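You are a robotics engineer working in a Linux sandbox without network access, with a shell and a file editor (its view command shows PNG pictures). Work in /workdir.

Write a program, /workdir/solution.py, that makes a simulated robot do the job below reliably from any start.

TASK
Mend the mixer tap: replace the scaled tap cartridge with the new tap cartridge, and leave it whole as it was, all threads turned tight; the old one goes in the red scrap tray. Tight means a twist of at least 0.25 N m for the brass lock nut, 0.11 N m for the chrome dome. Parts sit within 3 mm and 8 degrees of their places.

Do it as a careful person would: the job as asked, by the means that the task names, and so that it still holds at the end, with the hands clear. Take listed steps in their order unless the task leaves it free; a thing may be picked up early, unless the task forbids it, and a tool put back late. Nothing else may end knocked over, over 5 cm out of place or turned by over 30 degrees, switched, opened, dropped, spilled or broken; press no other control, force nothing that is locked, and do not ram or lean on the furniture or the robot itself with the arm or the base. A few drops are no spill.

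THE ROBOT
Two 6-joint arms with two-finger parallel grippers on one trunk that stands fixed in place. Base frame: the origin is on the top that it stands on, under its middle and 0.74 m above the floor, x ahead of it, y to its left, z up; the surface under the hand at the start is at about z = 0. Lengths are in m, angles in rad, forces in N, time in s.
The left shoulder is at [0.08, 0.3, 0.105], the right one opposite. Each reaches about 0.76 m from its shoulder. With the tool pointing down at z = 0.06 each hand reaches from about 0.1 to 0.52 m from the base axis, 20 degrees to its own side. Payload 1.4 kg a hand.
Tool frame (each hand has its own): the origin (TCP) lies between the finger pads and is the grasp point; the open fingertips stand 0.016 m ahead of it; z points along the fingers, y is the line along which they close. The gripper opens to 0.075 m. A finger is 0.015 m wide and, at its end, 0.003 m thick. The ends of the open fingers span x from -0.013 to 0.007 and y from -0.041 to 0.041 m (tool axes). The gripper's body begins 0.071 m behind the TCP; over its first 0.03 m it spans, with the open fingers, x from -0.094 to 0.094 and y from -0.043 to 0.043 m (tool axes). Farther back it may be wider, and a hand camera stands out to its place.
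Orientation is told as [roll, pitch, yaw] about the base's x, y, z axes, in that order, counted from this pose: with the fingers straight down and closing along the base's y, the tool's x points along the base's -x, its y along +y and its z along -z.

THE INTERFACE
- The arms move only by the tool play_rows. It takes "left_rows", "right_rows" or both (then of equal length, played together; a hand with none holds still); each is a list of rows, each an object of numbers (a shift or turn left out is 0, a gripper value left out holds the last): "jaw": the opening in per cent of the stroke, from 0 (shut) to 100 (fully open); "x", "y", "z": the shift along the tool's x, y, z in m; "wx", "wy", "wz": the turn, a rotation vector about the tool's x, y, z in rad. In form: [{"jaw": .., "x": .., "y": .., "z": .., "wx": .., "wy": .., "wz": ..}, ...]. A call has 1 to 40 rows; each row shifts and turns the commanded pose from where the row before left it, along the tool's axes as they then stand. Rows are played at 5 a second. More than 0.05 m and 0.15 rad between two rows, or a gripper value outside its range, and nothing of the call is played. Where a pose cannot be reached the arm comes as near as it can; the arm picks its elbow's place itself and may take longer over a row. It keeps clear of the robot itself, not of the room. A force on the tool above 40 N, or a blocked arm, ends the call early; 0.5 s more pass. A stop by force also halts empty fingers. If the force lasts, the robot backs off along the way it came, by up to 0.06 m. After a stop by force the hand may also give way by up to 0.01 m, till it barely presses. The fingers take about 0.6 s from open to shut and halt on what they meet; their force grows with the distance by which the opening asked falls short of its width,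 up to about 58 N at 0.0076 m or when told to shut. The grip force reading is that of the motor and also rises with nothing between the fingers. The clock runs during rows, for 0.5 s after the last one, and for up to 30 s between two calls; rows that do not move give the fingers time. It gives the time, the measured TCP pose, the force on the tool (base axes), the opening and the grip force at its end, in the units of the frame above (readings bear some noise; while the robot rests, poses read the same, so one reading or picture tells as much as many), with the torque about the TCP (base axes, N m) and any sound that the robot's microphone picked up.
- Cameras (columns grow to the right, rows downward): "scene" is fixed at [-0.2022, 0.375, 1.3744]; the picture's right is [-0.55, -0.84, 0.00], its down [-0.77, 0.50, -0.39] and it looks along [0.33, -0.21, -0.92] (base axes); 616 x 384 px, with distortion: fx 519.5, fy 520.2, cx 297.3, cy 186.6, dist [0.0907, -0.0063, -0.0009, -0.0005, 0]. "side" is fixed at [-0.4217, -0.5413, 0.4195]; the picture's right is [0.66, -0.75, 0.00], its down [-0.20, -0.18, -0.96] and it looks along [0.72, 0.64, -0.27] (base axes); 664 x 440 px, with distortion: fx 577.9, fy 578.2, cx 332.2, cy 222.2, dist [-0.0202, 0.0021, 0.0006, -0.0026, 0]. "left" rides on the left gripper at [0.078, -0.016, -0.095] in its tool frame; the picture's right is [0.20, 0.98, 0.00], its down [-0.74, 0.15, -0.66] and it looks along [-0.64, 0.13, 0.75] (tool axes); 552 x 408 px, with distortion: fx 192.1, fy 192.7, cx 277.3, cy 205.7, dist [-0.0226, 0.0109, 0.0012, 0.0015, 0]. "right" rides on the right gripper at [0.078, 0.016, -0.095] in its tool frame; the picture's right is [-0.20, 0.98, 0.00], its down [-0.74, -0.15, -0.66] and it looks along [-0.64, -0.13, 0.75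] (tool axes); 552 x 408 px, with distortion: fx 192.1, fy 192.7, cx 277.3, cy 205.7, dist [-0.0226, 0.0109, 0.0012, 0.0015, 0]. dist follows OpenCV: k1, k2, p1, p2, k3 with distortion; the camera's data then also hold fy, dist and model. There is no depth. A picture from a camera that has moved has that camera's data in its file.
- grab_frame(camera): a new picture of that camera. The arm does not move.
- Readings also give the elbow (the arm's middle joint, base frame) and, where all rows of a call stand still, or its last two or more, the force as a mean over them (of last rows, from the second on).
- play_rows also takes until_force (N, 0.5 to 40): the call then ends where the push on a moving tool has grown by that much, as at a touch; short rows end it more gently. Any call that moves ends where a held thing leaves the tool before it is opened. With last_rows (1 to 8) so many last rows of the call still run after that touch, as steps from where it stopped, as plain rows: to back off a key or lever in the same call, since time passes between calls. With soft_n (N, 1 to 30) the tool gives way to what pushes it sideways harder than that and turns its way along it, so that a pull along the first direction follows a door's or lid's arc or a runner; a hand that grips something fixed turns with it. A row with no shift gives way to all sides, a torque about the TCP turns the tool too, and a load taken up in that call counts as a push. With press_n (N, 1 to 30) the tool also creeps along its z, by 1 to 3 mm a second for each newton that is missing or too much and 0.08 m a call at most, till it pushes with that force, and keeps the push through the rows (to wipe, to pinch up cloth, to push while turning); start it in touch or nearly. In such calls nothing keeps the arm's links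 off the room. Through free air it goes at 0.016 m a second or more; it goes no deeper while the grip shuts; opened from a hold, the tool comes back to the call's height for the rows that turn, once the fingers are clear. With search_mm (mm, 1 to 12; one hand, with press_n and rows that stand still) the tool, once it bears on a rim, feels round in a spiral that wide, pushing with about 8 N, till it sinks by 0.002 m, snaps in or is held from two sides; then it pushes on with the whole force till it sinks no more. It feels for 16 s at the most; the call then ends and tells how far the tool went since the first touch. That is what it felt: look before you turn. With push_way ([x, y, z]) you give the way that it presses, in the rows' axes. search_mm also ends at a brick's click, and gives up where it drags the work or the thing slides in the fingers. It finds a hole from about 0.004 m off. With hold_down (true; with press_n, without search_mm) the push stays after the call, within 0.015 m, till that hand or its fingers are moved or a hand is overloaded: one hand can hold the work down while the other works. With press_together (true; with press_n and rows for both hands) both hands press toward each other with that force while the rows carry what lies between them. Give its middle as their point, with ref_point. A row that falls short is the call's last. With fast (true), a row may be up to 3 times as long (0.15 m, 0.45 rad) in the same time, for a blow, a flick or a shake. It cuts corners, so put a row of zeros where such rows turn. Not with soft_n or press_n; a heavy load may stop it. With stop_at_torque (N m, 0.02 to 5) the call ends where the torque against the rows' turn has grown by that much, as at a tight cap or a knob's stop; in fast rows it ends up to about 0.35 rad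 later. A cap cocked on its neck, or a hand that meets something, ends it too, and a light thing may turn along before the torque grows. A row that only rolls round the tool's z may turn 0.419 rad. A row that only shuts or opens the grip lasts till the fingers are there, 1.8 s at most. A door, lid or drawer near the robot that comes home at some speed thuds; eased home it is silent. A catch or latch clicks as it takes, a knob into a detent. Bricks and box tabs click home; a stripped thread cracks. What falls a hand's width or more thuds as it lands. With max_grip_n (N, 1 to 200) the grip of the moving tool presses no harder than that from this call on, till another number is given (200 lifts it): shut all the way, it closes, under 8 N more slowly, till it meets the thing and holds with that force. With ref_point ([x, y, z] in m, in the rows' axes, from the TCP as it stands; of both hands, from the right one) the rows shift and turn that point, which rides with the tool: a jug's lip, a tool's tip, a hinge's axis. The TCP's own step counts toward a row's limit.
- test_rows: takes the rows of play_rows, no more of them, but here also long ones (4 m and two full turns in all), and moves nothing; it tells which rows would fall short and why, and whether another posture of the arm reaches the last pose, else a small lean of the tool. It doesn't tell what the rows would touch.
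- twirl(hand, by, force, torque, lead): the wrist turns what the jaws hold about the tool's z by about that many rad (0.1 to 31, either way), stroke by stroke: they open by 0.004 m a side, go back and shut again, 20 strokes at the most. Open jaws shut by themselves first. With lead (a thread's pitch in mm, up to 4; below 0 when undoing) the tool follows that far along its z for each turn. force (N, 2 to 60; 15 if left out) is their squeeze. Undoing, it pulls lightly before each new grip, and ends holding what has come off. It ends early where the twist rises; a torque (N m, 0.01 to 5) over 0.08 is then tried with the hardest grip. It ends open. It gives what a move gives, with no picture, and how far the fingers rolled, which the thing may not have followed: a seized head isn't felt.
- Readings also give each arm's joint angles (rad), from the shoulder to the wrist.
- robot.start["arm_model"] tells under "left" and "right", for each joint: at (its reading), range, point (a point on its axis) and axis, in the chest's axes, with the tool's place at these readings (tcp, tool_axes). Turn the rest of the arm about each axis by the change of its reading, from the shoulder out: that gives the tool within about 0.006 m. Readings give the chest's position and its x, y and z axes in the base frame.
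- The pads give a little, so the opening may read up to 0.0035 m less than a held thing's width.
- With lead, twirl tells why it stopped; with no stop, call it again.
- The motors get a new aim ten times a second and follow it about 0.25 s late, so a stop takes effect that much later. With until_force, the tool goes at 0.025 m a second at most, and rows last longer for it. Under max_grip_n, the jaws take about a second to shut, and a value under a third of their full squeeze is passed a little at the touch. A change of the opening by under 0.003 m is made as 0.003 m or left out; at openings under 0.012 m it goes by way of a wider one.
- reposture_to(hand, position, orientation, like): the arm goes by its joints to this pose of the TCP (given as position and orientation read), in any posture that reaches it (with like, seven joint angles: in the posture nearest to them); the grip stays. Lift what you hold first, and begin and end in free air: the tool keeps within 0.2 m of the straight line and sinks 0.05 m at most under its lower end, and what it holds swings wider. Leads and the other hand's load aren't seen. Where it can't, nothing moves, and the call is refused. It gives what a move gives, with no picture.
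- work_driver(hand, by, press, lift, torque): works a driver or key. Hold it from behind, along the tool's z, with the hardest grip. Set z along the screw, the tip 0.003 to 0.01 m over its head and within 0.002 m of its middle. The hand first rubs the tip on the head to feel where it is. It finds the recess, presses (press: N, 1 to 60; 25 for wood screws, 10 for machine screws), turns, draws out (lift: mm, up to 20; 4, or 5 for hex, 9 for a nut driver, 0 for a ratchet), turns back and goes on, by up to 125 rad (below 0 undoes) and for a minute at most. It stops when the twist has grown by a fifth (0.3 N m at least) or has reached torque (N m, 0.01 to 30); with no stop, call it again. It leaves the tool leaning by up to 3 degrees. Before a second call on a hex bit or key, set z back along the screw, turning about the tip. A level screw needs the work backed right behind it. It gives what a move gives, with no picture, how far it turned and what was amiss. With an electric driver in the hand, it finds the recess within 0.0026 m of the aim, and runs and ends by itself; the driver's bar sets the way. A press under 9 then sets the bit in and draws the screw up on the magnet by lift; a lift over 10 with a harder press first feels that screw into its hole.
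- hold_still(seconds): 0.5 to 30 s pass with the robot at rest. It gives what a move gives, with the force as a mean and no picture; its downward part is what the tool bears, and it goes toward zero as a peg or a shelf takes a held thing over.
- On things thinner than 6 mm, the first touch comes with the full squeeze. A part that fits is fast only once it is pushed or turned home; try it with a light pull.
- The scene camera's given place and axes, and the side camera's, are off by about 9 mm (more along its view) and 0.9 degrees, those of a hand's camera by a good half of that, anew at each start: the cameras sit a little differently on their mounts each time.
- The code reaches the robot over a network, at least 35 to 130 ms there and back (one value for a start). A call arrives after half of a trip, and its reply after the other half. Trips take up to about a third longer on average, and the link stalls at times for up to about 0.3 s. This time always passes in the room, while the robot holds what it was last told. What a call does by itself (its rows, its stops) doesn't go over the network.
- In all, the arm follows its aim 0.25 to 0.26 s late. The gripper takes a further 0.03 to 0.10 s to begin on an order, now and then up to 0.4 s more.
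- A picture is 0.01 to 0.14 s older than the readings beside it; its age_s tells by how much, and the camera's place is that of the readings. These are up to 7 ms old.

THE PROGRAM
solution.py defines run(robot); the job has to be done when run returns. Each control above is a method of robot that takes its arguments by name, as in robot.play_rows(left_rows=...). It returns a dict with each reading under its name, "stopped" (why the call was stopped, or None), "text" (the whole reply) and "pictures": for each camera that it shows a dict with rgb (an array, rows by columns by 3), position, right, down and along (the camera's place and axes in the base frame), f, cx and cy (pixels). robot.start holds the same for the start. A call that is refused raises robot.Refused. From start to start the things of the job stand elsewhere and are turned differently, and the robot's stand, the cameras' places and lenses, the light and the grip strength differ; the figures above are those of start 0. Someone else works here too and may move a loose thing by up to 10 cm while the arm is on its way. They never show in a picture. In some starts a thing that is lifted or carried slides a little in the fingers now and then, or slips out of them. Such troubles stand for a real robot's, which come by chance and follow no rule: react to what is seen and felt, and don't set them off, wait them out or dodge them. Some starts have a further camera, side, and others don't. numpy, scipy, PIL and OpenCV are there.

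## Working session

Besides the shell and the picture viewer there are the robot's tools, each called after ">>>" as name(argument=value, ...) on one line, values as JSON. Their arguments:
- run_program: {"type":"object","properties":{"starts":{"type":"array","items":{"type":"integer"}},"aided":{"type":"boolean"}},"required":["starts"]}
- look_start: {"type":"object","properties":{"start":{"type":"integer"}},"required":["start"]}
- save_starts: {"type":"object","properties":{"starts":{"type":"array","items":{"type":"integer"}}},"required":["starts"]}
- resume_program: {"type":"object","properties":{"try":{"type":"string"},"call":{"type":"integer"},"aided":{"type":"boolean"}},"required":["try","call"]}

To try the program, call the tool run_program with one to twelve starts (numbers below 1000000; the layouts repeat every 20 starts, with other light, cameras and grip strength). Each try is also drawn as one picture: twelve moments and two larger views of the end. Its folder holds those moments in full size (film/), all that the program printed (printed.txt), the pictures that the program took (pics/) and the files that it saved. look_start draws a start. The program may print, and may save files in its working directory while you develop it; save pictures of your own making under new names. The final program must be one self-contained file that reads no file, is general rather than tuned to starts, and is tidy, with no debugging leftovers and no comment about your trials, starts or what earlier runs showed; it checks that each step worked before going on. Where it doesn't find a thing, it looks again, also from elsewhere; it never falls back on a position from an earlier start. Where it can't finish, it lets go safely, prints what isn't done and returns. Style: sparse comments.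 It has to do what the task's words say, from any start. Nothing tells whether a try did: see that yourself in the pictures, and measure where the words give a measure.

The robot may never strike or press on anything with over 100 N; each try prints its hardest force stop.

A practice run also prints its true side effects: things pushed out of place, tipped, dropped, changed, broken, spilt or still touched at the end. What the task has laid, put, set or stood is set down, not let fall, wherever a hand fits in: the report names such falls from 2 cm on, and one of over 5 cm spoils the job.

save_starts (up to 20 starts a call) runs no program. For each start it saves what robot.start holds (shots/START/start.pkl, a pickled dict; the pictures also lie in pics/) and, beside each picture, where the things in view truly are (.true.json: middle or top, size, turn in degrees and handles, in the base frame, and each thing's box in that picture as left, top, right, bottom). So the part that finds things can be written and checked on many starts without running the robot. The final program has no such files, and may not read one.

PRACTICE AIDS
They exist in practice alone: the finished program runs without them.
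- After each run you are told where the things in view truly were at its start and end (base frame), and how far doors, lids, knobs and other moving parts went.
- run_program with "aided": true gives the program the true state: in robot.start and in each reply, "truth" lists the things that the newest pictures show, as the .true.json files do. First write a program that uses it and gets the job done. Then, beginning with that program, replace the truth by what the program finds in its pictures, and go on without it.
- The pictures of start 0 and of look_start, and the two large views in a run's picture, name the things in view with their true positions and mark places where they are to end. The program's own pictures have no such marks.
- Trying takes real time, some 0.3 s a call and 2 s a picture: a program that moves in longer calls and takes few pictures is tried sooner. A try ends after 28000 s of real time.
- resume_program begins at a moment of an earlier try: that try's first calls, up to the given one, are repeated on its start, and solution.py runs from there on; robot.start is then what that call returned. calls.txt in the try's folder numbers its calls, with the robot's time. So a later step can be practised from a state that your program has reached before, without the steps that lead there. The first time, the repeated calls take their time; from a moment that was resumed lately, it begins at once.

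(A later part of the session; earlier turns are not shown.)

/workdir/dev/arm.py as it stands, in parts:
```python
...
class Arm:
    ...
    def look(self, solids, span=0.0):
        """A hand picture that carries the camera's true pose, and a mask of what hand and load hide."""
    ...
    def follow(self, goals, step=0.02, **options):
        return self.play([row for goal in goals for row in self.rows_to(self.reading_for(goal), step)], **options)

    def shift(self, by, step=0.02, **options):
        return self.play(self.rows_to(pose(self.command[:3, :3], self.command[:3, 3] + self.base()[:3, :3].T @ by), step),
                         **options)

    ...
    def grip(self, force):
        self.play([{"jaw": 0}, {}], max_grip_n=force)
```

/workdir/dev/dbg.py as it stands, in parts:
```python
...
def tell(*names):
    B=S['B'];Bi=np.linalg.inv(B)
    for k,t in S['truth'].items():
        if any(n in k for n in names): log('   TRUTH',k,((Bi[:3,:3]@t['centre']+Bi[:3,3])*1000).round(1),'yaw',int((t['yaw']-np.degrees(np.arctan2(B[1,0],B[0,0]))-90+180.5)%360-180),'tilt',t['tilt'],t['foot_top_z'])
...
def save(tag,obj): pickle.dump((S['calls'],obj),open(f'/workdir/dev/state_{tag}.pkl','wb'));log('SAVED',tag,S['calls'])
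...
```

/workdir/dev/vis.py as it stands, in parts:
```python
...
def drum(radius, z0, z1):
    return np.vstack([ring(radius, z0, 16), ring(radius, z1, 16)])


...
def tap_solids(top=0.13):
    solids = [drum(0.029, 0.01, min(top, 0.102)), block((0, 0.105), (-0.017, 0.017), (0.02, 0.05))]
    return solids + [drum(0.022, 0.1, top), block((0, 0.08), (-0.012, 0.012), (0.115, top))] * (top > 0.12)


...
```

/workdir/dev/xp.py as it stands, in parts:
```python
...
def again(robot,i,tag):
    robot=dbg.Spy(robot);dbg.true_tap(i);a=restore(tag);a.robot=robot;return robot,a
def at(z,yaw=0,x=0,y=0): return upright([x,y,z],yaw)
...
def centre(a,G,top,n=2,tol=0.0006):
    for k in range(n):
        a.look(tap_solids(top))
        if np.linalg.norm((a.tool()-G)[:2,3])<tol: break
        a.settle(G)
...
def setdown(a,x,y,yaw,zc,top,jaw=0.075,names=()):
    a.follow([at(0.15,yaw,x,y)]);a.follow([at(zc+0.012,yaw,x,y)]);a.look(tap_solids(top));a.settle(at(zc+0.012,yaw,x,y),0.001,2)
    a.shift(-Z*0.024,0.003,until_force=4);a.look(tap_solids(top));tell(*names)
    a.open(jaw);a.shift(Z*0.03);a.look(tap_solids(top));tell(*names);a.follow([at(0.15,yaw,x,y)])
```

```bash
cd /workdir; cut -c1-220 runs/012_start4/log.txt | sed 's/run\///; s/undo\///' | head -150
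```

```text
121 r _run_code/<module>/run LOOK 131 p[1.0, -2.2, 111.2] tilt[-0.2, -0.0] yaw85.3 shift [4.7, -1.5, 1.1]
122 r <module>/follow t134.8 p[-0.4, -2.0, 146.7] tilt[-0.5, -0.2] yaw85.6 lag [0.4, 2.0, 3.3] F [-0.8, -0.9, -1.9] M [0.06, -0.04, 0.0] w 0.075 0.0
123 r _run_code/<module>/run LOOK 146 p[0.1, -1.1, 147.6] tilt[-0.4, -0.2] yaw85.7 shift [0.5, 0.8, 0.9]
124 r <module>/follow t137.9 p[1.2, 1.7, 149.9] tilt[-0.3, 0.1] yaw0.4 lag [-1.2, -1.7, 0.1] F [1.0, 0.6, 1.2] M [0.02, 0.0, 0.01] w 0.075 0.1
125 r _run_code/<module>/run LOOK 168 p[-0.3, 0.9, 149.7] tilt[-0.5, -0.1] yaw0.9 shift [-1.5, -0.8, -0.2]
126 r <module>/follow t139.6 p[-0.7, 0.6, 111.2] tilt[-0.9, -0.3] yaw-29.7 lag [0.7, -0.6, -1.1] F [2.2, 1.1, 1.0] M [0.03, 0.06, 0.02] w 0.075 0.1
127 r _run_code/<module>/run LOOK 152 p[-1.1, 0.3, 110.8] tilt[-1.0, -0.3] yaw-29.9 shift [-0.5, -0.3, -0.4]
128 r follow t140.9 p[0.0, 0.8, 89.8] tilt[-0.7, -0.2] yaw-44.8 lag [-0.0, -0.8, -0.7] F [2.2, 1.7, 0.2] M [0.0, 0.03, 0.01] w 0.075 0.0
129 r centre LOOK 147 p[-0.1, 1.0, 89.9] tilt[-0.8, -0.1] yaw-44.6 shift [-0.1, 0.2, 0.1]
130 r centre/settle t142.0 p[-0.2, -0.2, 88.7] tilt[-0.1, -0.1] yaw-45.0 lag [0.2, -0.7, -0.4] F [2.0, 1.3, 0.3] M [-0.03, 0.02, -0.02] w 0.075 0.1
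131 r centre LOOK 146 p[-0.4, -0.5, 88.3] tilt[-0.2, -0.1] yaw-45.1 shift [-0.2, -0.4, -0.5]
132 r grip t144.4 p[-0.7, -0.8, 88.0] tilt[-0.0, -0.1] yaw-45.3 lag [0.5, -0.4, -0.2] F [0.2, 0.0, 0.6] M [-0.05, 0.04, 0.0] w 0.0474 30.7
133 r follow t145.5 p[-1.7, -0.2, 88.1] tilt[-0.6, 0.2] yaw-38.6 lag [1.7, 0.3, 2.9] F [-1.7, 0.3, -2.1] M [-0.23, 0.08, -0.07] w 0.0474 30.9
134 r follow t146.3 p[-1.7, -0.3, 88.1] tilt[-0.6, 0.1] yaw-30.8 lag [1.7, 0.3, 3.0] F [-2.1, -0.5, -2.0] M [-0.2, 0.18, -0.06] w 0.0474 31.2
135 r follow t147.2 p[-1.9, -0.3, 88.2] tilt[-0.6, 0.0] yaw-22.8 lag [1.8, 0.3, 3.0] F [-1.6, 0.0, -3.0] M [-0.26, 0.15, -0.06] w 0.0474 30.2
136 r follow t148.0 p[-1.8, -0.5, 88.3] tilt[-0.6, -0.0] yaw-15.0 lag [1.7, 0.5, 3.0] F [-2.3, 0.7, -2.9] M [-0.11, -0.14, -0.08] w 0.0474 30.5
137 r follow t148.8 p[-1.9, -0.8, 88.1] tilt[-0.7, -0.2] yaw-7.1 lag [1.8, 0.8, 3.2] F [-1.7, 0.1, -2.8] M [-0.35, 0.07, -0.08] w 0.0474 30.3
138 r follow t152.3 p[-1.7, -1.7, 89.4] tilt[-0.9, -0.9] yaw103.2 lag [1.7, 1.7, 2.7] F [-2.6, 1.1, -0.6] M [0.16, -0.79, -0.07] w 0.0474 31.4
139 r <module>/undo LOOK 122 p[-0.2, -0.1, 89.8] tilt[-0.9, -0.9] yaw102.7 shift [1.4, 1.6, 0.4]
   TRUTH brass lock nut [-0.0, 0.0, 85.0] yaw 148 tilt 0 [0.073, 0.097]
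140 r shift t153.4 p[-0.9, -0.6, 90.4] tilt[-1.1, -1.1] yaw102.9 lag [2.3, 2.2, 10.1] F [-2.9, -1.6, -6.1] M [0.09, -0.65, -0.01] w 0.0474 31.7
141 r shift t154.2 p[0.1, 0.5, 89.9] tilt[-0.9, -0.8] yaw102.9 lag [1.4, 1.1, 0.6] F [-0.3, 0.8, 0.0] M [0.05, -0.37, -0.09] w 0.0474 31.5
142 r open t155.3 p[0.8, 0.1, 90.7] tilt[-0.7, -0.6] yaw104.0 lag [0.6, 1.5, -0.2] F [1.3, 0.6, 0.5] M [-0.02, -0.02, 0.0] w 0.0635 0.1
143 r follow t159.7 p[2.8, 2.9, 90.8] tilt[-0.2, 0.1] yaw-44.5 lag [-2.7, -2.9, -1.2] F [1.1, 1.5, 1.0] M [0.04, -0.01, 0.02] w 0.0635 0.0
144 r centre LOOK 146 p[1.9, 2.4, 90.6] tilt[-0.2, 0.1] yaw-44.0 shift [-0.9, -0.4, -0.2]
145 r centre/settle t160.8 p[-1.9, -1.1, 89.5] tilt[-0.1, 0.0] yaw-45.4 lag [-0.9, -1.9, -1.1] F [1.1, 0.7, 0.8] M [0.02, 0.04, 0.02] w 0.0635 0.0
146 r centre/settle t161.6 p[-2.4, -1.4, 89.4] tilt[-0.1, 0.0] yaw-45.5 lag [1.4, -0.4, -0.8] F [0.2, 0.5, -0.3] M [0.03, 0.01, -0.01] w 0.0635 0.1
147 r centre/settle t162.5 p[-2.6, -1.3, 88.6] tilt[-0.4, -0.1] yaw-45.2 lag [4.0, 1.0, 0.2] F [-1.2, -0.6, -1.0] M [0.02, 0.01, -0.03] w 0.0635 0.1
148 r centre/settle t163.4 p[-0.8, -0.5, 88.8] tilt[-0.3, -0.2] yaw-45.1 lag [4.7, 1.5, 1.0] F [-2.6, -0.8, -1.5] M [0.0, 0.01, 0.06] w 0.0635 0.2
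149 r centre/settle t164.2 p[1.7, 0.3, 90.2] tilt[0.1, -0.1] yaw-45.2 lag [3.1, 1.2, 0.5] F [-0.2, -0.4, 1.1] M [-0.02, 0.07, -0.02] w 0.0635 0.1
150 r centre LOOK 146 p[1.6, -0.1, 90.5] tilt[0.0, -0.1] yaw-45.2 shift [-0.0, -0.4, 0.3]
151 r centre/settle t165.2 p[1.8, 0.8, 90.5] tilt[0.2, -0.0] yaw-45.0 lag [1.3, 0.4, -0.4] F [1.5, 0.8, 0.8] M [0.0, 0.03, 0.01] w 0.0635 0.1
152 r centre/settle t166.1 p[1.7, 0.3, 90.1] tilt[0.3, -0.0] yaw-45.0 lag [-0.4, 0.1, -0.9] F [1.4, 0.0, -0.6] M [0.0, 0.05, 0.02] w 0.0635 0.1
153 r centre/settle t166.9 p[0.7, -0.2, 89.7] tilt[0.1, -0.1] yaw-45.1 lag [-1.1, 0.4, -0.9] F [1.9, 1.5, 0.2] M [0.0, 0.05, -0.03] w 0.0635 0.0
154 r centre/settle t167.8 p[0.3, 0.2, 89.8] tilt[0.2, -0.0] yaw-45.0 lag [-1.5, 0.2, -1.1] F [1.1, 0.4, 0.7] M [0.02, -0.03, 0.0] w 0.0635 0.1
155 r grip t169.6 p[-0.1, -0.6, 89.8] tilt[0.0, -0.2] yaw-45.1 lag [-1.1, 1.0, -1.1] F [3.5, 0.6, 1.5] M [-0.14, 0.26, 0.04] w 0.0471 30.8
156 r follow t174.1 p[-0.6, -0.3, 91.0] tilt[-0.8, -0.7] yaw103.1 lag [0.6, 0.2, 1.6] F [-2.6, 0.8, -1.9] M [0.1, -0.84, -0.09] w 0.0471 30.0
157 r <module>/undo LOOK 121 p[-0.0, 0.4, 90.8] tilt[-0.9, -0.7] yaw102.6 shift [0.6, 0.7, -0.2]
   TRUTH brass lock nut [-0.0, 0.0, 85.0] yaw -64 tilt 0 [0.073, 0.097]
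158 r shift t175.1 p[-0.9, 0.1, 91.1] tilt[-1.1, -0.9] yaw102.7 lag [1.5, 0.5, 9.3] F [-2.0, -0.7, -6.3] M [0.03, -0.61, -0.09] w 0.0468 30.0
159 r shift t175.9 p[-0.0, 0.9, 90.7] tilt[-0.9, -0.6] yaw102.7 lag [0.6, -0.3, -0.3] F [-0.7, 2.0, 1.9] M [0.04, -0.31, -0.06] w 0.0468 29.8
160 r open t177.0 p[0.5, 1.2, 90.9] tilt[-0.9, -0.7] yaw103.6 lag [0.1, -0.5, -0.5] F [0.7, 1.5, 0.1] M [0.0, 0.06, -0.02] w 0.0639 0.0
161 r follow t181.4 p[2.4, 2.2, 90.9] tilt[-0.1, 0.3] yaw-44.8 lag [-2.3, -2.2, -0.7] F [0.3, 0.6, 0.6] M [0.03, -0.02, 0.01] w 0.0639 0.1
162 r centre LOOK 148 p[1.7, 2.2, 90.8] tilt[-0.0, 0.2] yaw-44.3 shift [-0.7, 0.1, -0.1]
163 r centre/settle t182.4 p[0.1, 0.4, 90.4] tilt[0.1, -0.2] yaw-45.3 lag [-2.5, -2.7, -0.9] F [1.6, 0.3, 0.1] M [0.05, -0.05, 0.0] w 0.0639 0.0
164 r centre/settle t183.3 p[-0.3, 0.0, 89.7] tilt[-0.0, -0.2] yaw-45.3 lag [-2.2, -2.7, -0.4] F [0.6, 0.4, 0.1] M [0.01, -0.02, -0.02] w 0.0639 0.1
165 r centre LOOK 150 p[-0.4, -0.1, 89.7] tilt[-0.1, -0.1] yaw-45.3 shift [-0.1, -0.2, -0.0]
166 r grip t185.3 p[-0.4, -0.5, 90.2] tilt[0.1, 0.2] yaw-45.3 lag [-2.2, -2.3, -0.9] F [0.0, 0.2, 0.7] M [0.2, -0.2, -0.03] w 0.0474 30.0
167 r follow t189.8 p[-0.7, -0.2, 90.9] tilt[-0.7, -0.7] yaw103.1 lag [0.7, 0.1, 2.3] F [0.5, 1.8, -1.5] M [-0.13, -0.02, -0.05] w 0.0474 31.6
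168 r <module>/undo LOOK 122 p[-0.1, -0.4, 91.1] tilt[-0.7, -0.7] yaw102.8 shift [0.6, -0.3, 0.1]
   TRUTH brass lock nut [-0.0, 0.0, 86.0] yaw 84 tilt 0 [0.074, 0.098]
169 r shift t190.8 p[-0.5, -1.0, 91.7] tilt[-0.9, -0.9] yaw102.9 lag [1.1, 0.7, 9.7] F [-0.8, 0.2, -4.5] M [0.04, -0.28, -0.09] w 0.0474 31.3
170 r shift t191.7 p[0.4, -0.1, 91.2] tilt[-0.7, -0.6] yaw103.2 lag [0.2, -0.2, 0.2] F [1.1, 1.5, 1.7] M [-0.09, 0.07, -0.06] w 0.0474 31.5
171 r open t192.7 p[0.3, 0.2, 91.1] tilt[-0.6, -0.5] yaw103.5 lag [0.3, -0.5, 0.3] F [1.0, 1.6, 0.5] M [0.0, -0.01, -0.04] w 0.0645 0.0
172 r follow t197.1 p[1.5, 2.9, 91.3] tilt[-0.2, 0.1] yaw-44.8 lag [-1.4, -3.0, -0.4] F [1.0, 0.6, 0.9] M [0.01, 0.0, 0.04] w 0.0645 0.0
173 r centre LOOK 148 p[1.0, 3.3, 91.1] tilt[-0.2, 0.1] yaw-44.5 shift [-0.5, 0.3, -0.1]
174 r centre/settle t198.2 p[-0.7, -0.1, 90.5] tilt[-0.3, 0.0] yaw-45.2 lag [-0.8, -2.9, 0.0] F [1.5, 0.9, 0.5] M [0.04, -0.02, 0.0] w 0.0645 0.1
175 r centre/settle t199.0 p[-1.3, -0.6, 91.0] tilt[-0.0, 0.1] yaw-45.3 lag [0.5, -2.2, -0.0] F [0.8, 1.7, 0.4] M [0.0, 0.0, 0.02] w 0.0645 0.0
176 r centre/settle t199.9 p[-1.2, -1.1, 90.7] tilt[0.1, -0.2] yaw-45.2 lag [1.6, -1.1, 0.2] F [-0.3, -0.1, 0.1] M [0.01, -0.04, -0.01] w 0.0645 0.1
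177 r centre/settle t200.7 p[-1.0, -1.1, 90.7] tilt[-0.0, -0.1] yaw-45.2 lag [2.6, 0.1, 0.4] F [-1.1, -0.1, -1.1] M [0.03, 0.0, 0.0] w 0.0645 0.1
178 r centre/settle t201.5 p[-0.5, -0.8, 90.1] tilt[-0.1, -0.2] yaw-45.2 lag [3.1, 0.9, 1.3] F [-1.4, -0.2, -1.3] M [-0.02, 0.0, -0.02] w 0.0645 0.1
179 r centre LOOK 146 p[-0.7, -1.0, 90.2] tilt[-0.2, -0.2] yaw-45.2 shift [-0.2, -0.3, 0.2]
180 r centre/settle t202.6 p[-0.1, -1.1, 91.1] tilt[0.0, -0.1] yaw-44.6 lag [3.1, 2.0, 1.0] F [-0.7, -0.5, -1.1] M [-0.03, -0.02, 0.0] w 0.0645 0.0
181 r centre/settle t203.4 p[-0.2, -0.6, 91.0] tilt[0.0, -0.1] yaw-44.9 lag [3.3, 2.5, 0.9] F [-0.5, -0.6, 0.9] M [-0.02, 0.03, 0.03] w 0.0645 0.1
182 r centre/settle t204.2 p[-0.4, -0.2, 90.8] tilt[0.0, -0.1] yaw-44.9 lag [3.7, 2.7, 1.0] F [-0.8, -1.4, -1.0] M [-0.01, 0.01, 0.03] w 0.0645 0.1
183 r grip t206.1 p[-0.5, -0.2, 90.8] tilt[-0.1, -0.2] yaw-45.2 lag [3.8, 2.7, 1.0] F [-2.8, -0.9, -0.4] M [0.23, -0.24, 0.0] w 0.0471 30.6
184 r follow t210.6 p[-0.6, -0.1, 91.8] tilt[-0.6, -0.4] yaw102.8 lag [0.6, 0.0, 2.0] F [-1.4, -1.5, -2.4] M [0.13, -0.58, -0.09] w 0.0471 30.6
185 r <module>/undo LOOK 124 p[0.2, 0.1, 91.7] tilt[-0.6, -0.3] yaw102.4 shift [0.8, 0.2, -0.1]
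   TRUTH brass lock nut [-0.0, 0.0, 86.0] yaw -127 tilt 0 [0.074, 0.098]
186 r shift t211.7 p[-0.3, -0.4, 92.1] tilt[-0.8, -0.4] yaw102.5 lag [1.1, 0.5, 9.6] F [-2.8, -1.9, -6.8] M [0.04, -0.53, -0.07] w 0.0471 29.8
187 r shift t212.5 p[0.4, 0.5, 91.6] tilt[-0.5, -0.2] yaw102.6 lag [0.4, -0.4, 0.1] F [-1.1, -0.2, -1.4] M [0.05, -0.48, -0.06] w 0.0471 31.1
188 r open t213.6 p[1.0, 0.5, 91.5] tilt[-0.6, -0.2] yaw103.5 lag [-0.2, -0.4, 0.2] F [1.1, 1.7, -0.7] M [-0.01, -0.03, -0.05] w 0.0642 0.0
189 r follow t218.0 p[1.1, 3.3, 91.7] tilt[-0.1, 0.1] yaw-44.8 lag [-1.0, -3.4, -0.3] F [1.7, 0.7, 0.0] M [0.04, -0.04, 0.01] w 0.0642 0.1
190 r centre LOOK 149 p[0.2, 3.7, 91.6] tilt[-0.2, 0.1] yaw-44.4 shift [-0.9, 0.4, -0.1]
191 r centre/settle t219.1 p[0.4, -0.1, 91.1] tilt[-0.3, 0.1] yaw-45.5 lag [-1.4, -3.2, 0.2] F [1.1, 1.3, -0.2] M [0.03, -0.03, 0.0] w 0.0642 0.1
192 r centre/settle t219.9 p[-1.1, -1.0, 91.9] tilt[0.1, 0.1] yaw-45.3 lag [-0.3, -2.2, -0.2] F [0.5, 0.4, 0.0] M [0.03, -0.02, -0.01] w 0.0642 0.1
193 r centre/settle t220.8 p[-1.1, -0.7, 91.8] tilt[0.0, 0.1] yaw-45.2 lag [0.7, -1.4, -0.4] F [1.1, 0.4, 0.3] M [0.01, 0.0, -0.02] w 0.0642 0.1
194 r centre/settle t221.6 p[-1.0, -1.3, 91.5] tilt[0.1, -0.1] yaw-45.1 lag [1.6, -0.1, -0.4] F [-1.3, -0.8, -0.8] M [0.06, 0.0, 0.0] w 0.0642 0.0
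195 r centre/settle t222.4 p[-1.2, -0.6, 89.7] tilt[-0.3, -0.4] yaw-45.0 lag [2.8, 0.6, 1.4] F [-0.7, -1.5, -1.0] M [0.0, -0.01, 0.01] w 0.0642 0.1
196 r centre LOOK 143 p[-1.0, -1.8, 89.8] tilt[-0.3, -0.5] yaw-45.3 shift [0.2, -1.2, 0.1]
197 r centre/settle t223.5 p[0.4, -0.9, 91.4] tilt[0.0, -0.2] yaw-45.1 lag [2.4, 1.5, 1.5] F [-0.6, -1.9, -0.4] M [0.01, -0.01, 0.0] w 0.0642 0.1
198 r centre/settle t224.3 p[0.3, -0.1, 91.1] tilt[-0.1, -0.3] yaw-44.9 lag [2.1, 1.6, 1.9] F [-1.0, -1.6, -0.1] M [0.0, 0.0, 0.0] w 0.0642 0.0
199 r grip t226.7 p[0.1, -0.4, 91.1] tilt[-0.1, -0.3] yaw-44.9 lag [2.3, 1.9, 1.9] F [-1.8, -0.7, 0.9] M [0.11, -0.08, -0.05] w 0.0471 31.0
200 r follow t231.1 p[-0.0, 0.2, 92.5] tilt[-0.2, -0.7] yaw102.7 lag [0.1, -0.3, 2.0] F [0.7, 0.4, 0.2] M [0.19, -0.48, -0.07] w 0.0471 30.5
201 r <module>/undo LOOK 122 p[0.2, 0.6, 92.2] tilt[-0.3, -0.8] yaw102.3 shift [0.2, 0.4, -0.2]
   TRUTH brass lock nut [-0.0, 0.0, 87.0] yaw 20 tilt 0 [0.075, 0.099]
202 r shift t232.1 p[-0.4, -0.2, 92.4] tilt[-0.4, -0.9] yaw102.5 lag [0.7, 0.5, 9.9] F [-1.8, -0.3, -4.3] M [0.12, -0.45, -0.08] w 0.0471 30.8
203 r shift t233.0 p[0.5, 0.8, 91.9] tilt[-0.2, -0.7] yaw102.5 lag [-0.2, -0.5, 0.3] F [0.1, 0.7, 0.6] M [0.11, -0.35, -0.01] w 0.0471 30.5
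204 r open t234.1 p[0.9, 0.7, 91.9] tilt[-0.5, -0.6] yaw103.4 lag [-0.6, -0.4, 0.3] F [1.0, 0.5, -0.7] M [-0.02, -0.05, -0.02] w 0.0642 0.1
205 r follow t238.5 p[1.3, 2.4, 92.0] tilt[-0.3, -0.1] yaw-45.2 lag [-1.3, -2.4, 0.1] F [2.3, 1.0, 0.4] M [0.04, -0.01, 0.03] w 0.0642 0.0
206 r centre LOOK 151 p[0.7, 2.9, 92.1] tilt[-0.2, 0.1] yaw-44.9 shift [-0.6, 0.4, 0.1]
207 r centre/settle t239.6 p[-0.3, 0.9, 92.5] tilt[-0.1, 0.1] yaw-45.4 lag [-1.0, -3.3, -0.3] F [1.2, 1.3, 1.1] M [0.0, -0.03, -0.01] w 0.0642 0.0
208 r centre/settle t240.4 p[-2.3, -0.6, 92.0] tilt[0.0, 0.1] yaw-45.3 lag [1.3, -2.6, -0.1] F [0.9, 1.2, 1.2] M [-0.02, -0.03, 0.02] w 0.0642 0.1
209 r centre/settle t241.2 p[-1.9, -2.3, 91.2] tilt[-0.2, 0.1] yaw-44.9 lag [3.1, -0.3, 0.8] F [-1.9, -0.8, -0.1] M [0.02, -0.03, -0.06] w 0.0642 0.1
210 r centre/settle t242.1 p[-1.5, -0.9, 91.5] tilt[-0.2, 0.0] yaw-44.8 lag [4.6, 0.6, 1.4] F [-0.9, -0.3, 0.1] M [0.06, -0.03, -0.02] w 0.0642 0.1
211 r centre/settle t242.9 p[0.2, -0.2, 91.7] tilt[-0.1, -0.1] yaw-45.1 lag [4.4, 0.8, 1.9] F [-0.9, -1.1, 0.2] M [0.04, 0.03, 0.01] w 0.0642 0.1
212 r centre LOOK 146 p[0.0, -0.9, 91.8] tilt[-0.1, -0.2] yaw-45.1 shift [-0.2, -0.7, 0.1]
213 r grip t244.8 p[0.4, -1.3, 91.7] tilt[-0.2, -0.5] yaw-45.3 lag [4.0, 1.2, 2.0] F [-0.9, -0.5, 0.9] M [0.06, 0.01, 0.03] w 0.0474 30.8
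214 r follow t249.3 p[-0.2, 0.5, 92.7] tilt[-0.3, -0.4] yaw102.8 lag [0.3, -0.6, 2.4] F [0.7, 2.1, -0.2] M [-0.15, -0.22, -0.07] w 0.0474 30.7
215 r <module>/undo LOOK 123 p[-0.2, 0.9, 92.7] tilt[-0.2, -0.5] yaw103.0 shift [-0.0, 0.4, 0.0]
   TRUTH brass lock nut [-0.0, 0.0, 88.0] yaw 168 tilt 0 [0.076, 0.1]
216 r shift t250.4 p[-0.9, 0.4, 93.3] tilt[-0.5, -0.6] yaw103.5 lag [0.9, -0.0, 9.8] F [-0.8, -0.1, -4.7] M [0.06, -0.49, -0.05] w 0.0474 30.1
217 r shift t251.2 p[-0.0, 1.4, 92.6] tilt[-0.2, -0.3] yaw103.6 lag [0.1, -1.0, 0.5] F [1.6, 2.0, 1.3] M [-0.16, 0.02, -0.02] w 0.0474 30.5
218 r open t252.3 p[-0.1, 1.2, 92.6] tilt[-0.2, -0.4] yaw103.5 lag [0.1, -0.8, 0.5] F [1.3, 0.8, 1.5] M [0.0, -0.02, -0.03] w 0.0642 0.1
219 r follow t256.7 p[0.2, 3.0, 92.3] tilt[-0.2, -0.1] yaw-45.0 lag [-0.1, -3.0, 0.5] F [0.4, 0.4, 0.0] M [0.02, 0.0, 0.02] w 0.0642 0.2
220 r centre LOOK 150 p[0.1, 3.7, 92.2] tilt[-0.2, 0.0] yaw-45.0 shift [-0.0, 0.7, -0.0]
221 r centre/settle t257.8 p[-0.8, -1.1, 91.7] tilt[-0.2, 0.2] yaw-45.9 lag [0.7, -1.8, 1.6] F [1.4, 1.1, 0.3] M [-0.01, 0.02, 0.0] w 0.0642 0.1
222 r centre/settle t258.6 p[-1.3, -1.1, 91.6] tilt[-0.1, 0.1] yaw-45.4 lag [1.9, -0.7, 2.7] F [0.4, -0.4, -0.7] M [0.02, -0.01, -0.03] w 0.0642 0.1
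223 r centre/settle t259.4 p[-1.2, -0.7, 92.0] tilt[-0.1, -0.1] yaw-45.2 lag [3.1, 0.0, 3.5] F [0.4, -0.5, -0.8] M [-0.02, -0.01, -0.01] w 0.0642 0.1
224 r centre/settle t260.3 p[0.5, 0.1, 93.9] tilt[0.3, 0.1] yaw-45.1 lag [2.6, -0.1, 2.3] F [-2.0, -2.1, -1.6] M [0.0, -0.01, -0.04] w 0.0642 0.1
225 r centre/settle t261.1 p[0.6, 0.1, 93.3] tilt[0.1, 0.1] yaw-45.1 lag [1.9, -0.2, 1.7] F [-0.2, 0.1, -0.1] M [0.04, -0.02, 0.0] w 0.0642 0.0
226 r centre LOOK 146 p[1.2, -1.0, 93.5] tilt[0.1, -0.0] yaw-45.4 shift [0.5, -1.1, 0.1]
227 r centre/settle t262.1 p[0.3, -0.7, 93.3] tilt[0.0, -0.1] yaw-45.0 lag [1.6, 0.5, 1.2] F [-1.1, -0.5, -1.1] M [0.02, 0.0, -0.03] w 0.0642 0.1
228 r centre/settle t263.0 p[0.1, 0.2, 92.9] tilt[0.1, -0.1] yaw-44.7 lag [1.5, 0.3, 1.1] F [-0.7, -0.6, -0.1] M [0.01, -0.03, -0.02] w 0.0642 0.0
229 r grip t264.8 p[-0.4, 0.1, 92.6] tilt[-0.2, -0.1] yaw-44.7 lag [2.0, 0.4, 1.4] F [0.9, -0.2, -0.1] M [-0.01, -0.01, 0.01] w 0.0468 25.7
230 r follow t269.8 p[0.2, -0.4, 93.9] tilt[0.0, -0.9] yaw102.7 lag [-0.2, 0.3, 1.9] F [-0.9, -0.3, 0.5] M [0.1, -0.5, -0.08] w 0.0468 30.8
231 r <module>/undo LOOK 121 p[0.3, -0.5, 93.7] tilt[0.0, -0.9] yaw102.6 shift [0.1, -0.1, -0.2]
   TRUTH brass lock nut [-0.0, 0.0, 88.0] yaw -43 tilt 0 [0.076, 0.1]
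232 r shift t270.9 p[-0.4, -1.5, 93.9] tilt[-0.0, -1.0] yaw102.6 lag [0.5, 1.3, 9.7] F [-0.9, -0.4, -5.0] M [0.11, -0.55, -0.07] w 0.0468 31.0
233 r shift t271.7 p[0.3, -0.2, 93.4] tilt[0.1, -0.7] yaw102.6 lag [-0.2, -0.0, 0.2] F [0.4, 0.1, 2.1] M [0.16, -0.36, -0.06] w 0.0468 30.8
234 r open t272.8 p[0.3, 0.5, 93.1] tilt[-0.4, -0.5] yaw103.6 lag [-0.2, -0.6, 0.5] F [0.9, 0.6, 0.6] M [-0.02, -0.01, -0.06] w 0.0639 0.0
235 r follow t277.2 p[-0.0, 2.5, 92.2] tilt[-0.2, -0.0] yaw-45.0 lag [0.1, -2.5, 1.1] F [0.4, 0.8, 0.6] M [-0.03, 0.01, 0.01] w 0.0639 0.1
236 r centre LOOK 149 p[-0.9, 3.4, 92.3] tilt[-0.3, 0.0] yaw-44.5 shift [-0.9, 0.9, 0.1]
237 r centre/settle t278.2 p[0.2, -0.6, 92.7] tilt[-0.1, 0.1] yaw-45.4 lag [-0.1, -1.9, 1.9] F [-0.1, 0.1, -1.0] M [0.05, -0.01, -0.02] w 0.0639 0.0
238 r centre/settle t279.2 p[-1.0, -0.2, 93.2] tilt[-0.1, 0.0] yaw-45.2 lag [0.9, -1.7, 2.1] F [2.5, 0.3, 1.0] M [0.01, 0.02, -0.02] w 0.0639 0.0
239 r centre/settle t280.0 p[-0.7, -0.5, 93.3] tilt[-0.1, 0.1] yaw-45.4 lag [1.6, -1.2, 2.2] F [-0.1, 0.1, -1.0] M [0.02, -0.01, 0.01] w 0.0639 0.1
240 r centre/settle t280.9 p[-0.8, -0.4, 93.2] tilt[-0.1, 0.0] yaw-45.1 lag [2.4, -0.8, 2.4] F [-0.7, -0.5, -1.3] M [0.03, -0.04, -0.02] w 0.0639 0.0
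241 r centre/settle t281.7 p[-0.8, -0.4, 93.2] tilt[-0.1, 0.0] yaw-45.1 lag [3.3, -0.4, 2.6] F [-0.4, -0.7, -0.1] M [0.03, 0.0, 0.01] w 0.0639 0.0
242 r centre LOOK 148 p[-0.5, -1.1, 92.9] tilt[-0.2, -0.0] yaw-45.4 shift [0.3, -0.7, -0.2]
243 r centre/settle t282.8 p[-0.6, -0.9, 92.8] tilt[-0.1, -0.1] yaw-45.4 lag [3.8, 0.5, 3.2] F [-1.2, -0.4, 0.2] M [0.05, -0.01, -0.02] w 0.0639 0.1
244 r centre/settle t283.6 p[-0.4, -0.1, 93.6] tilt[0.0, -0.0] yaw-44.9 lag [4.2, 0.7, 3.0] F [-0.8, 0.0, 0.1] M [0.02, -0.02, 0.03] w 0.0639 0.0
245 r grip t285.4 p[-0.8, 0.1, 93.6] tilt[0.1, -0.1] yaw-44.7 lag [4.7, 0.5, 3.0] F [-2.0, -0.2, 0.3] M [0.02, -0.06, 0.02] w 0.0474 30.7
246 r follow t290.0 p[-0.3, -0.2, 94.4] tilt[-0.5, -0.7] yaw103.3 lag [0.3, 0.2, 1.9] F [0.7, 0.7, 0.6] M [-0.03, -0.01, -0.02] w 0.0474 30.2
247 r <module>/undo LOOK 122 p[-0.1, -0.5, 94.5] tilt[-0.4, -0.6] yaw103.4 shift [0.2, -0.3, 0.0]
   TRUTH brass lock nut [-1.0, 0.0, 89.0] yaw 104 tilt 1 [0.076, 0.101]
248 r shift t291.0 p[-0.9, -1.5, 96.8] tilt[-0.5, -0.6] yaw103.6 lag [1.1, 1.2, 7.6] F [0.8, -0.8, -2.6] M [0.02, -0.03, -0.01] w 0.0474 30.5
249 r shift t291.9 p[-0.1, -0.7, 94.0] tilt[-0.2, -0.3] yaw103.5 lag [0.3, 0.4, 0.4] F [1.2, 1.3, 2.4] M [0.0, -0.01, -0.03] w 0.0474 31.0
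250 r open t292.9 p[-0.2, -0.8, 94.0] tilt[-0.2, -0.3] yaw103.6 lag [0.4, 0.5, 0.4] F [1.4, -0.1, 1.2] M [-0.03, 0.01, -0.02] w 0.0645 0.0
251 r follow t297.5 p[-0.1, 2.1, 91.7] tilt[-0.3, -0.0] yaw-45.4 lag [0.2, -2.1, 2.3] F [1.5, 0.9, 1.9] M [0.04, -0.01, 0.01] w 0.0645 0.1
252 r centre LOOK 148 p[-0.4, 2.8, 91.8] tilt[-0.4, -0.0] yaw-45.3 shift [-0.3, 0.7, 0.1]
253 r centre/settle t298.5 p[-0.4, 0.3, 92.9] tilt[-0.4, -0.0] yaw-45.3 lag [0.6, -2.4, 3.4] F [-0.2, 1.1, 0.0] M [-0.01, -0.02, -0.04] w 0.0645 0.1
254 r centre/settle t299.3 p[-0.4, 0.0, 93.8] tilt[-0.1, 0.0] yaw-45.3 lag [0.9, -2.4, 3.7] F [1.0, 0.8, 0.1] M [-0.02, -0.02, -0.01] w 0.0645 0.0
255 r centre LOOK 147 p[-0.2, 0.3, 93.8] tilt[-0.2, 0.0] yaw-45.3 shift [0.1, 0.3, 0.0]
256 r grip t301.9 p[-0.2, -0.2, 95.1] tilt[0.1, 0.1] yaw-45.2 lag [0.9, -1.9, 2.4] F [0.4, 0.8, -1.1] M [0.02, 0.01, -0.01] w 0.0471 26.0
257 r follow t306.3 p[-0.0, 0.2, 95.2] tilt[-0.2, -0.3] yaw103.2 lag [0.0, -0.3, 1.8] F [0.1, 0.0, 0.5] M [0.05, -0.04, -0.02] w 0.0471 25.7
258 r <module>/undo LOOK 122 p[0.5, -0.4, 95.6] tilt[-0.2, -0.3] yaw102.8 shift [0.5, -0.5, 0.4]
   TRUTH brass lock nut [-0.0, 0.0, 89.0] yaw -107 tilt 1 [0.076, 0.101]
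259 r shift t307.4 p[-0.8, -0.8, 96.4] tilt[-0.4, -0.6] yaw102.8 lag [1.3, 0.2, 9.0] F [0.4, -0.4, -1.6] M [-0.01, -0.03, 0.02] w 0.0471 26.5
260 r shift t308.2 p[-0.0, -0.1, 95.4] tilt[-0.1, -0.1] yaw103.2 lag [0.5, -0.5, -0.0] F [0.2, 1.1, 3.4] M [0.06, 0.01, 0.03] w 0.0471 31.8
261 r open t309.2 p[-1.1, -1.6, 93.8] tilt[-0.2, -0.3] yaw103.2 lag [1.5, 1.0, 1.6] F [1.4, 0.9, 0.3] M [-0.03, -0.02, -0.01] w 0.0639 0.0
```

```bash
cd /workdir; cut -c1-170 runs/012_start4/log.txt | sed 's/run\///; s/undo\///' | sed -n '151,400p' | grep -v centre | grep -E "TRUTH|shift t|freed|SAVED|setdown|grip" | cut -c1-150 | tail -42
```

```text
   TRUTH brass lock nut [0.0, 1.0, 89.0] yaw -170 tilt 1 [0.076, 0.101]
287 r shift t344.9 p[-1.4, -0.5, 98.7] tilt[-0.2, -0.3] yaw103.3 lag [1.5, 0.6, 7.7] F [-0.3, -0.3, -2.2] M [0.0, -0.07, -0.03] w 0.0474 31.0
288 r shift t345.7 p[-0.6, 0.7, 96.6] tilt[0.0, -0.1] yaw103.4 lag [0.7, -0.6, -0.3] F [1.5, 0.7, 3.6] M [0.11, 0.0, 0.0] w 0.0474 30.6
298 r grip t358.4 p[-0.4, -0.3, 97.8] tilt[0.2, -0.2] yaw-44.8 lag [7.7, 1.1, 4.5] F [-2.3, -0.6, -0.7] M [0.03, 0.06, 0.02] w 0.0468 30.6
   TRUTH brass lock nut [-0.0, 0.0, 89.0] yaw -21 tilt 0 [0.076, 0.101]
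301 r shift t363.9 p[-0.7, -0.4, 99.7] tilt[-0.3, -0.1] yaw103.4 lag [1.3, 0.3, 7.6] F [0.3, -0.6, -2.6] M [0.01, -0.03, -0.02] w 0.0468 30.9
302 r shift t364.7 p[0.2, 0.4, 98.0] tilt[-0.0, 0.1] yaw103.2 lag [0.4, -0.5, -0.7] F [0.4, 0.7, 4.4] M [0.02, 0.05, -0.04] w 0.0468 31.3
311 r grip t375.6 p[-0.1, -1.0, 98.2] tilt[-0.0, -0.2] yaw-45.3 lag [5.2, 0.4, 4.6] F [0.3, -0.9, -0.2] M [0.07, 0.01, 0.01] w 0.0474 30.8
   TRUTH brass lock nut [-0.0, 0.0, 89.0] yaw 126 tilt 0 [0.076, 0.101]
314 r shift t381.0 p[-0.7, -0.9, 99.4] tilt[-0.2, -0.3] yaw103.3 lag [1.0, 0.8, 8.5] F [0.1, 0.1, -3.7] M [-0.01, -0.05, -0.03] w 0.0474 30.7
315 r shift t381.9 p[0.1, 0.4, 98.1] tilt[0.1, -0.0] yaw103.3 lag [0.2, -0.6, -0.3] F [1.9, 1.5, 4.5] M [0.05, 0.04, -0.03] w 0.0474 31.0
322 r grip t391.3 p[-0.4, -0.1, 97.9] tilt[-0.2, 0.1] yaw-45.3 lag [5.0, -0.1, 5.3] F [0.6, -0.4, -0.2] M [0.03, -0.01, 0.0] w 0.0471 30.9
   TRUTH brass lock nut [-0.0, 0.0, 89.0] yaw -85 tilt 1 [0.076, 0.101]
325 r shift t396.8 p[-1.1, -1.2, 100.3] tilt[0.1, -0.6] yaw102.9 lag [1.8, 0.5, 8.2] F [-0.2, -0.2, -2.1] M [0.03, -0.06, -0.02] w 0.0471 30.7
326 r shift t397.6 p[-0.3, -0.3, 98.1] tilt[0.4, -0.3] yaw103.0 lag [1.0, -0.4, 0.4] F [0.7, 0.0, 3.3] M [0.07, 0.04, 0.01] w 0.0471 30.4
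freed None
328 r <module>/shift t399.7 p[-3.1, -3.1, 110.2] tilt[-0.2, -1.0] yaw103.1 lag [3.7, 2.5, 8.3] F [0.0, -1.6, -2.1] M [0.02, -0.07, 0.0] w 0.0639 0.0
   TRUTH new tap cartridge [-32.0, 173.6, 32.0] yaw 114 tilt 0 [0.0, 0.064]
   TRUTH brass lock nut [-1.0, 0.0, 88.0] yaw -84 tilt 0 [0.076, 0.1]
   TRUTH scaled tap cartridge [1.0, -0.0, 88.0] yaw 0 tilt 0 [0.056, 0.12]
330 r <module>/shift t400.9 p[-2.0, -1.9, 146.0] tilt[-0.1, -0.8] yaw103.1 lag [2.8, 1.7, 7.5] F [0.0, -1.1, -1.8] M [0.02, 0.0, -0.01] w 0.0639 0.0
   TRUTH new tap cartridge [-32.0, 173.6, 32.0] yaw 114 tilt 0 [0.0, 0.064]
   TRUTH brass lock nut [-1.0, 0.0, 88.0] yaw -84 tilt 0 [0.076, 0.1]
   TRUTH scaled tap cartridge [1.0, -0.0, 88.0] yaw 0 tilt 0 [0.056, 0.12]
   TRUTH new tap cartridge [-32.0, 173.6, 32.0] yaw 114 tilt 0 [0.0, 0.064]
   TRUTH brass lock nut [-1.0, 0.0, 88.0] yaw -84 tilt 0 [0.076, 0.1]
   TRUTH scaled tap cartridge [1.0, -0.0, 88.0] yaw 0 tilt 0 [0.056, 0.12]
SAVED c 333
334 r setdown/follow t407.0 p[123.3, -93.3, 145.5] tilt[-0.2, -0.4] yaw-1.5 lag [6.6, 3.4, 4.6] F [-2.9, 0.6, -0.6] M [-0.04, -0.04, -0.03] w 0.0639 0
335 r setdown/follow t408.9 p[125.1, -93.0, 30.5] tilt[0.1, -0.4] yaw-1.5 lag [4.7, 3.1, -0.4] F [-0.9, 0.3, 0.8] M [0.0, 0.09, -0.01] w 0.0639 0.1
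336 r <module>/setdown LOOK 33 p[125.5, -90.1, 31.8] tilt[-0.1, -0.3] yaw-1.5 shift [0.4, 2.9, 1.3]
337 r setdown/settle t409.9 p[125.1, -90.5, 25.7] tilt[-0.9, -0.2] yaw-0.0 lag [9.7, 3.6, 4.0] F [-3.9, 0.8, -1.4] M [-0.06, -0.04, -0.03] w 0.0639 0.
338 r setdown/settle t410.8 p[129.5, -90.1, 28.0] tilt[-0.0, 0.1] yaw-0.1 lag [10.2, 3.8, 6.0] F [-1.5, 0.7, -0.6] M [-0.03, 0.0, -0.03] w 0.0639 0.0
339 r setdown/shift t413.0 p[133.7, -89.8, 17.6] tilt[0.8, 0.2] yaw-0.1 lag [0.0, 0.0, 0.0] F [0.5, -0.3, 2.4] M [-0.13, -0.02, 0.02] w 0.0639 0.1 sto
340 r <module>/setdown LOOK 0 p[133.8, -90.1, 17.2] tilt[0.8, 0.2] yaw-0.1 shift [0.1, -0.4, -0.4]
   TRUTH brass lock nut [-1.0, 0.0, 88.0] yaw -84 tilt 0 [0.076, 0.1]
341 r setdown/open t414.2 p[134.3, -89.1, 17.3] tilt[0.9, 0.5] yaw0.1 lag [-0.5, -1.0, -0.2] F [-0.2, 0.3, 0.7] M [0.01, 0.01, -0.03] w 0.075 0.1
342 r setdown/shift t415.3 p[130.5, -90.5, 40.6] tilt[-0.4, 0.4] yaw0.2 lag [3.2, 0.4, 6.7] F [-0.3, -0.4, -2.2] M [-0.01, -0.03, -0.05] w 0.075 0.1
343 r <module>/setdown LOOK 31 p[130.9, -90.0, 40.6] tilt[-0.4, 0.4] yaw0.3 shift [0.4, 0.5, 0.0]
   TRUTH brass lock nut [-1.0, 0.0, 88.0] yaw -84 tilt 0 [0.076, 0.1]
344 r setdown/follow t417.4 p[129.3, -90.5, 146.0] tilt[-0.8, 0.2] yaw0.3 lag [0.8, 0.5, 4.1] F [-0.9, 0.0, -2.0] M [0.04, -0.03, 0.0] w 0.075 0.1
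SAVED d 352
```

```bash
cd /workdir
cat > solution.py <<'EOF'
import sys; sys.path.insert(0,'/workdir/dev')
from xp import *
def run(robot):
    robot,a=again(robot,4,'d')
    G=at(0.092,np.radians(6+15));a.follow([G]);centre(a,G,0.12)
    a.grip(30);a.load=[drum(0.026,-0.01,0.02)]
    a.shift(Z*0.02);a.look(tap_solids(0.12));tell('nut','scaled');a.shift(Z*0.04);a.look(tap_solids(0.12));tell('nut','scaled')
    a.follow([at(0.155,0)]);a.look(tap_solids(0.12));tell('nut','scaled')
    save('c',a)
    setdown(a,0.13,-0.09,0,0.018,0.12,names=['nut'])
    for y in (0,1.0,2.0,-0.8):
        a.follow([at(0.15,y)]);a.look(tap_solids(0.12))
    a.follow([at(0.13,0,0.03,0)]);a.look(tap_solids(0.12))
    a.follow([at(0.15,0)]);a.look(tap_solids(0.12))
    save('e',a)
EOF
```

```text
(no output)
```

>>> resume_program(try="runs/012_start4", call=352, aided=true)

```text
start 4: the program ran to its end; ended at 476 s after 42 calls; force stops 0; side effects: none; picture: runs/013_start4/film.png
truly, at the start (base frame, m): new tap cartridge middle [0.193, 0.011, 0.032], turned -155.0 degrees; chrome dome middle [0.228, -0.162, 0.085], turned 91.0 degrees; tap lever middle [0.256, -0.161, 0.117], turned 91.0 degrees; red scrap tray top [0.246, 0.133, 0.004], turned -109.0 degrees; red scrap tray middle [0.246, 0.133, 0.014], turned 71.0 degrees
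truly, at the end (base frame, m): new tap cartridge middle [0.193, 0.011, 0.032], turned -155.0 degrees; brass lock nut middle [0.201, -0.348, 0.012], turned -63.0 degrees; chrome dome middle [0.286, -0.308, 0.017], turned -6.0 degrees; tap lever middle [0.178, -0.235, 0.02], turned -80.0 degrees; scaled tap cartridge middle [0.229, -0.162, 0.088], turned 91.0 degrees; red scrap tray top [0.246, 0.133, 0.004], turned -109.0 degrees; red scrap tray middle [0.246, 0.133, 0.014], turned 71.0 degrees; leaflet middle [-0.142, -0.379, 0.133], turned 90.0 degrees
```

```bash
cd /workdir; cut -c1-200 runs/013_start4/log.txt | grep -v settle | head -60
```

```text
353 r <module>/run/follow t432.3 p[-0.5, -1.9, 94.1] tilt[-0.2, 0.6] yaw20.5 lag [0.4, 1.9, -2.1] F [-0.3, -0.6, -0.2] M [0.05, 0.0, -0.03] w 0.075 0.0
354 r <module>/run/centre LOOK 155 p[0.2, -2.4, 94.3] tilt[0.2, 0.7] yaw20.5 shift [0.7, -0.5, 0.3]
360 r <module>/run/centre LOOK 155 p[0.6, -0.4, 91.0] tilt[0.1, -0.2] yaw21.0 shift [0.4, -0.6, -0.2]
366 r <module>/run/grip t443.5 p[-0.8, -0.9, 92.9] tilt[0.1, -0.0] yaw21.2 lag [-1.2, 1.8, -0.4] F [0.3, -0.1, -0.2] M [0.01, -0.01, -0.02] w 0.0471 30.6
367 r <module>/run/shift t444.6 p[-2.8, -2.5, 106.7] tilt[-0.7, -0.6] yaw21.2 lag [0.7, 3.4, 5.9] F [0.1, -0.3, -3.1] M [0.04, -0.03, 0.02] w 0.0471 30.5
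368 r _run_code/<module>/run LOOK 160 p[-2.1, -2.0, 106.3] tilt[-0.5, -0.5] yaw21.3 shift [0.7, 0.6, -0.3]
   TRUTH brass lock nut [-2.0, -1.0, 102.0] yaw -85 tilt 1 [0.09, 0.115]
   TRUTH scaled tap cartridge [1.0, -0.0, 88.0] yaw 0 tilt 0 [0.056, 0.12]
369 r <module>/run/shift t445.8 p[-1.2, -1.7, 146.5] tilt[-0.5, -0.5] yaw21.1 lag [-0.3, 3.0, 5.7] F [-0.1, 0.5, -2.3] M [0.0, -0.04, -0.02] w 0.0471 30.6
370 r _run_code/<module>/run LOOK 166 p[-2.0, -1.9, 147.1] tilt[-0.6, -0.5] yaw21.2 shift [-0.7, -0.3, 0.5]
   TRUTH brass lock nut [-2.0, -1.0, 143.0] yaw -85 tilt 1 [0.13, 0.155]
   TRUTH scaled tap cartridge [1.0, -0.0, 88.0] yaw 0 tilt 0 [0.056, 0.12]
371 r <module>/run/follow t447.3 p[1.0, -1.4, 150.7] tilt[-0.7, 0.2] yaw0.8 lag [-1.0, 1.4, 4.3] F [0.7, 2.0, -0.7] M [-0.03, -0.03, 0.04] w 0.0471 30.6
372 r _run_code/<module>/run LOOK 172 p[0.6, -1.0, 150.6] tilt[-0.8, 0.1] yaw1.1 shift [-0.3, 0.4, -0.1]
   TRUTH brass lock nut [-0.0, 0.0, 146.0] yaw -105 tilt 1 [0.134, 0.159]
   TRUTH scaled tap cartridge [1.0, -0.0, 88.0] yaw 0 tilt 0 [0.056, 0.12]
SAVED c 372
373 r run/setdown/follow t450.5 p[85.1, -60.4, 149.7] tilt[-0.3, 0.3] yaw0.6 lag [0.0, 0.0, 0.0] F [0.7, 0.9, 1.4] M [-0.01, 0.02, -0.01] w 0.0 0.0 stopped in row 6 (right hand): the held thing left t
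374 r run/setdown/follow t452.5 p[131.3, -88.8, 35.2] tilt[0.5, 0.4] yaw0.0 lag [-1.3, -1.2, -5.2] F [-0.2, 0.7, -0.6] M [-0.02, -0.01, -0.03] w 0.0 0.0
375 r <module>/run/setdown LOOK 30 p[130.5, -87.6, 36.0] tilt[0.2, 0.6] yaw-0.2 shift [-0.8, 1.3, 0.8]
377 r run/setdown/shift t455.6 p[130.2, -89.4, 17.6] tilt[0.1, 0.2] yaw-0.2 lag [0.0, 0.0, 0.0] F [0.4, 0.4, 0.6] M [-0.05, 0.03, -0.02] w 0.0 0.1 stopped in row 7 (right hand): the force on the tool 
378 r <module>/run/setdown LOOK 0 p[130.4, -89.7, 17.2] tilt[0.1, 0.2] yaw-0.2 shift [0.2, -0.2, -0.4]
   TRUTH brass lock nut [-30.2, -185.5, 12.0] yaw -153 tilt 180 [0.0, 0.024]
379 r run/setdown/open t457.1 p[130.1, -89.4, 17.4] tilt[0.0, 0.3] yaw-0.4 lag [0.3, -0.3, -0.2] F [-1.1, 0.2, 0.0] M [0.01, -0.03, 0.0] w 0.0747 0.0
380 r run/setdown/shift t458.1 p[127.3, -89.9, 41.2] tilt[-1.5, 0.2] yaw-0.4 lag [3.0, 0.2, 6.2] F [-0.2, -0.9, -1.1] M [0.02, -0.04, -0.01] w 0.0747 0.3
381 r <module>/run/setdown LOOK 33 p[127.7, -89.2, 40.9] tilt[-1.4, 0.2] yaw-0.3 shift [0.5, 0.6, -0.3]
   TRUTH brass lock nut [-30.2, -185.5, 12.0] yaw -153 tilt 180 [0.0, 0.024]
382 r run/setdown/follow t460.2 p[129.9, -89.9, 145.2] tilt[-1.1, -0.1] yaw-0.1 lag [0.1, -0.1, 4.9] F [-1.6, 0.3, -0.8] M [0.02, 0.0, -0.04] w 0.0747 0.0
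383 r <module>/run/follow t462.4 p[1.1, -1.3, 149.8] tilt[-0.9, -0.5] yaw-0.1 lag [-1.1, 1.3, 0.3] F [1.7, 0.3, 1.0] M [0.0, 0.03, 0.02] w 0.0747 0.0
384 r _run_code/<module>/run LOOK 176 p[1.8, -2.5, 149.7] tilt[-0.9, -0.6] yaw-0.2 shift [0.7, -1.2, -0.1]
385 r <module>/run/follow t464.9 p[-0.3, -3.0, 149.7] tilt[-0.7, -0.9] yaw56.6 lag [0.2, 3.0, 0.3] F [0.5, -0.6, -0.3] M [-0.02, 0.06, -0.02] w 0.0747 0.1
386 r _run_code/<module>/run LOOK 156 p[-0.3, -2.5, 149.5] tilt[-0.6, -0.7] yaw56.7 shift [-0.0, 0.5, -0.3]
387 r <module>/run/follow t467.3 p[2.2, 1.1, 149.5] tilt[-0.3, -0.5] yaw113.8 lag [-2.2, -1.1, 0.5] F [1.1, 1.1, 1.2] M [0.03, -0.04, -0.03] w 0.0747 0.1
388 r _run_code/<module>/run LOOK 142 p[2.1, 1.5, 149.2] tilt[-0.5, -0.5] yaw113.5 shift [-0.2, 0.4, -0.3]
389 r <module>/run/follow t472.2 p[2.3, 1.6, 149.0] tilt[-0.6, -0.3] yaw-45.2 lag [-2.3, -1.7, 1.1] F [1.9, 1.6, 1.0] M [0.03, 0.0, 0.02] w 0.0747 0.1
390 r _run_code/<module>/run LOOK 156 p[1.4, 1.4, 149.2] tilt[-0.6, -0.5] yaw-44.8 shift [-0.9, -0.2, 0.2]
391 r <module>/run/follow t474.2 p[26.0, -4.4, 127.9] tilt[-1.1, -0.6] yaw-0.6 lag [4.0, 4.5, 2.2] F [-1.4, -1.2, -1.0] M [-0.04, 0.0, -0.01] w 0.0747 0.0
392 r _run_code/<module>/run LOOK 159 p[26.8, -5.7, 128.1] tilt[-0.9, -0.8] yaw-0.9 shift [0.8, -1.3, 0.2]
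393 r <module>/run/follow t475.4 p[3.2, -1.3, 146.5] tilt[-0.3, -0.7] yaw-0.4 lag [-3.3, 1.3, 3.5] F [1.2, -0.1, 0.8] M [-0.02, 0.0, 0.04] w 0.0747 0.0
394 r _run_code/<module>/run LOOK 174 p[3.5, -0.7, 146.3] tilt[-0.2, -0.6] yaw-0.3 shift [0.2, 0.6, -0.2]
SAVED e 394
```

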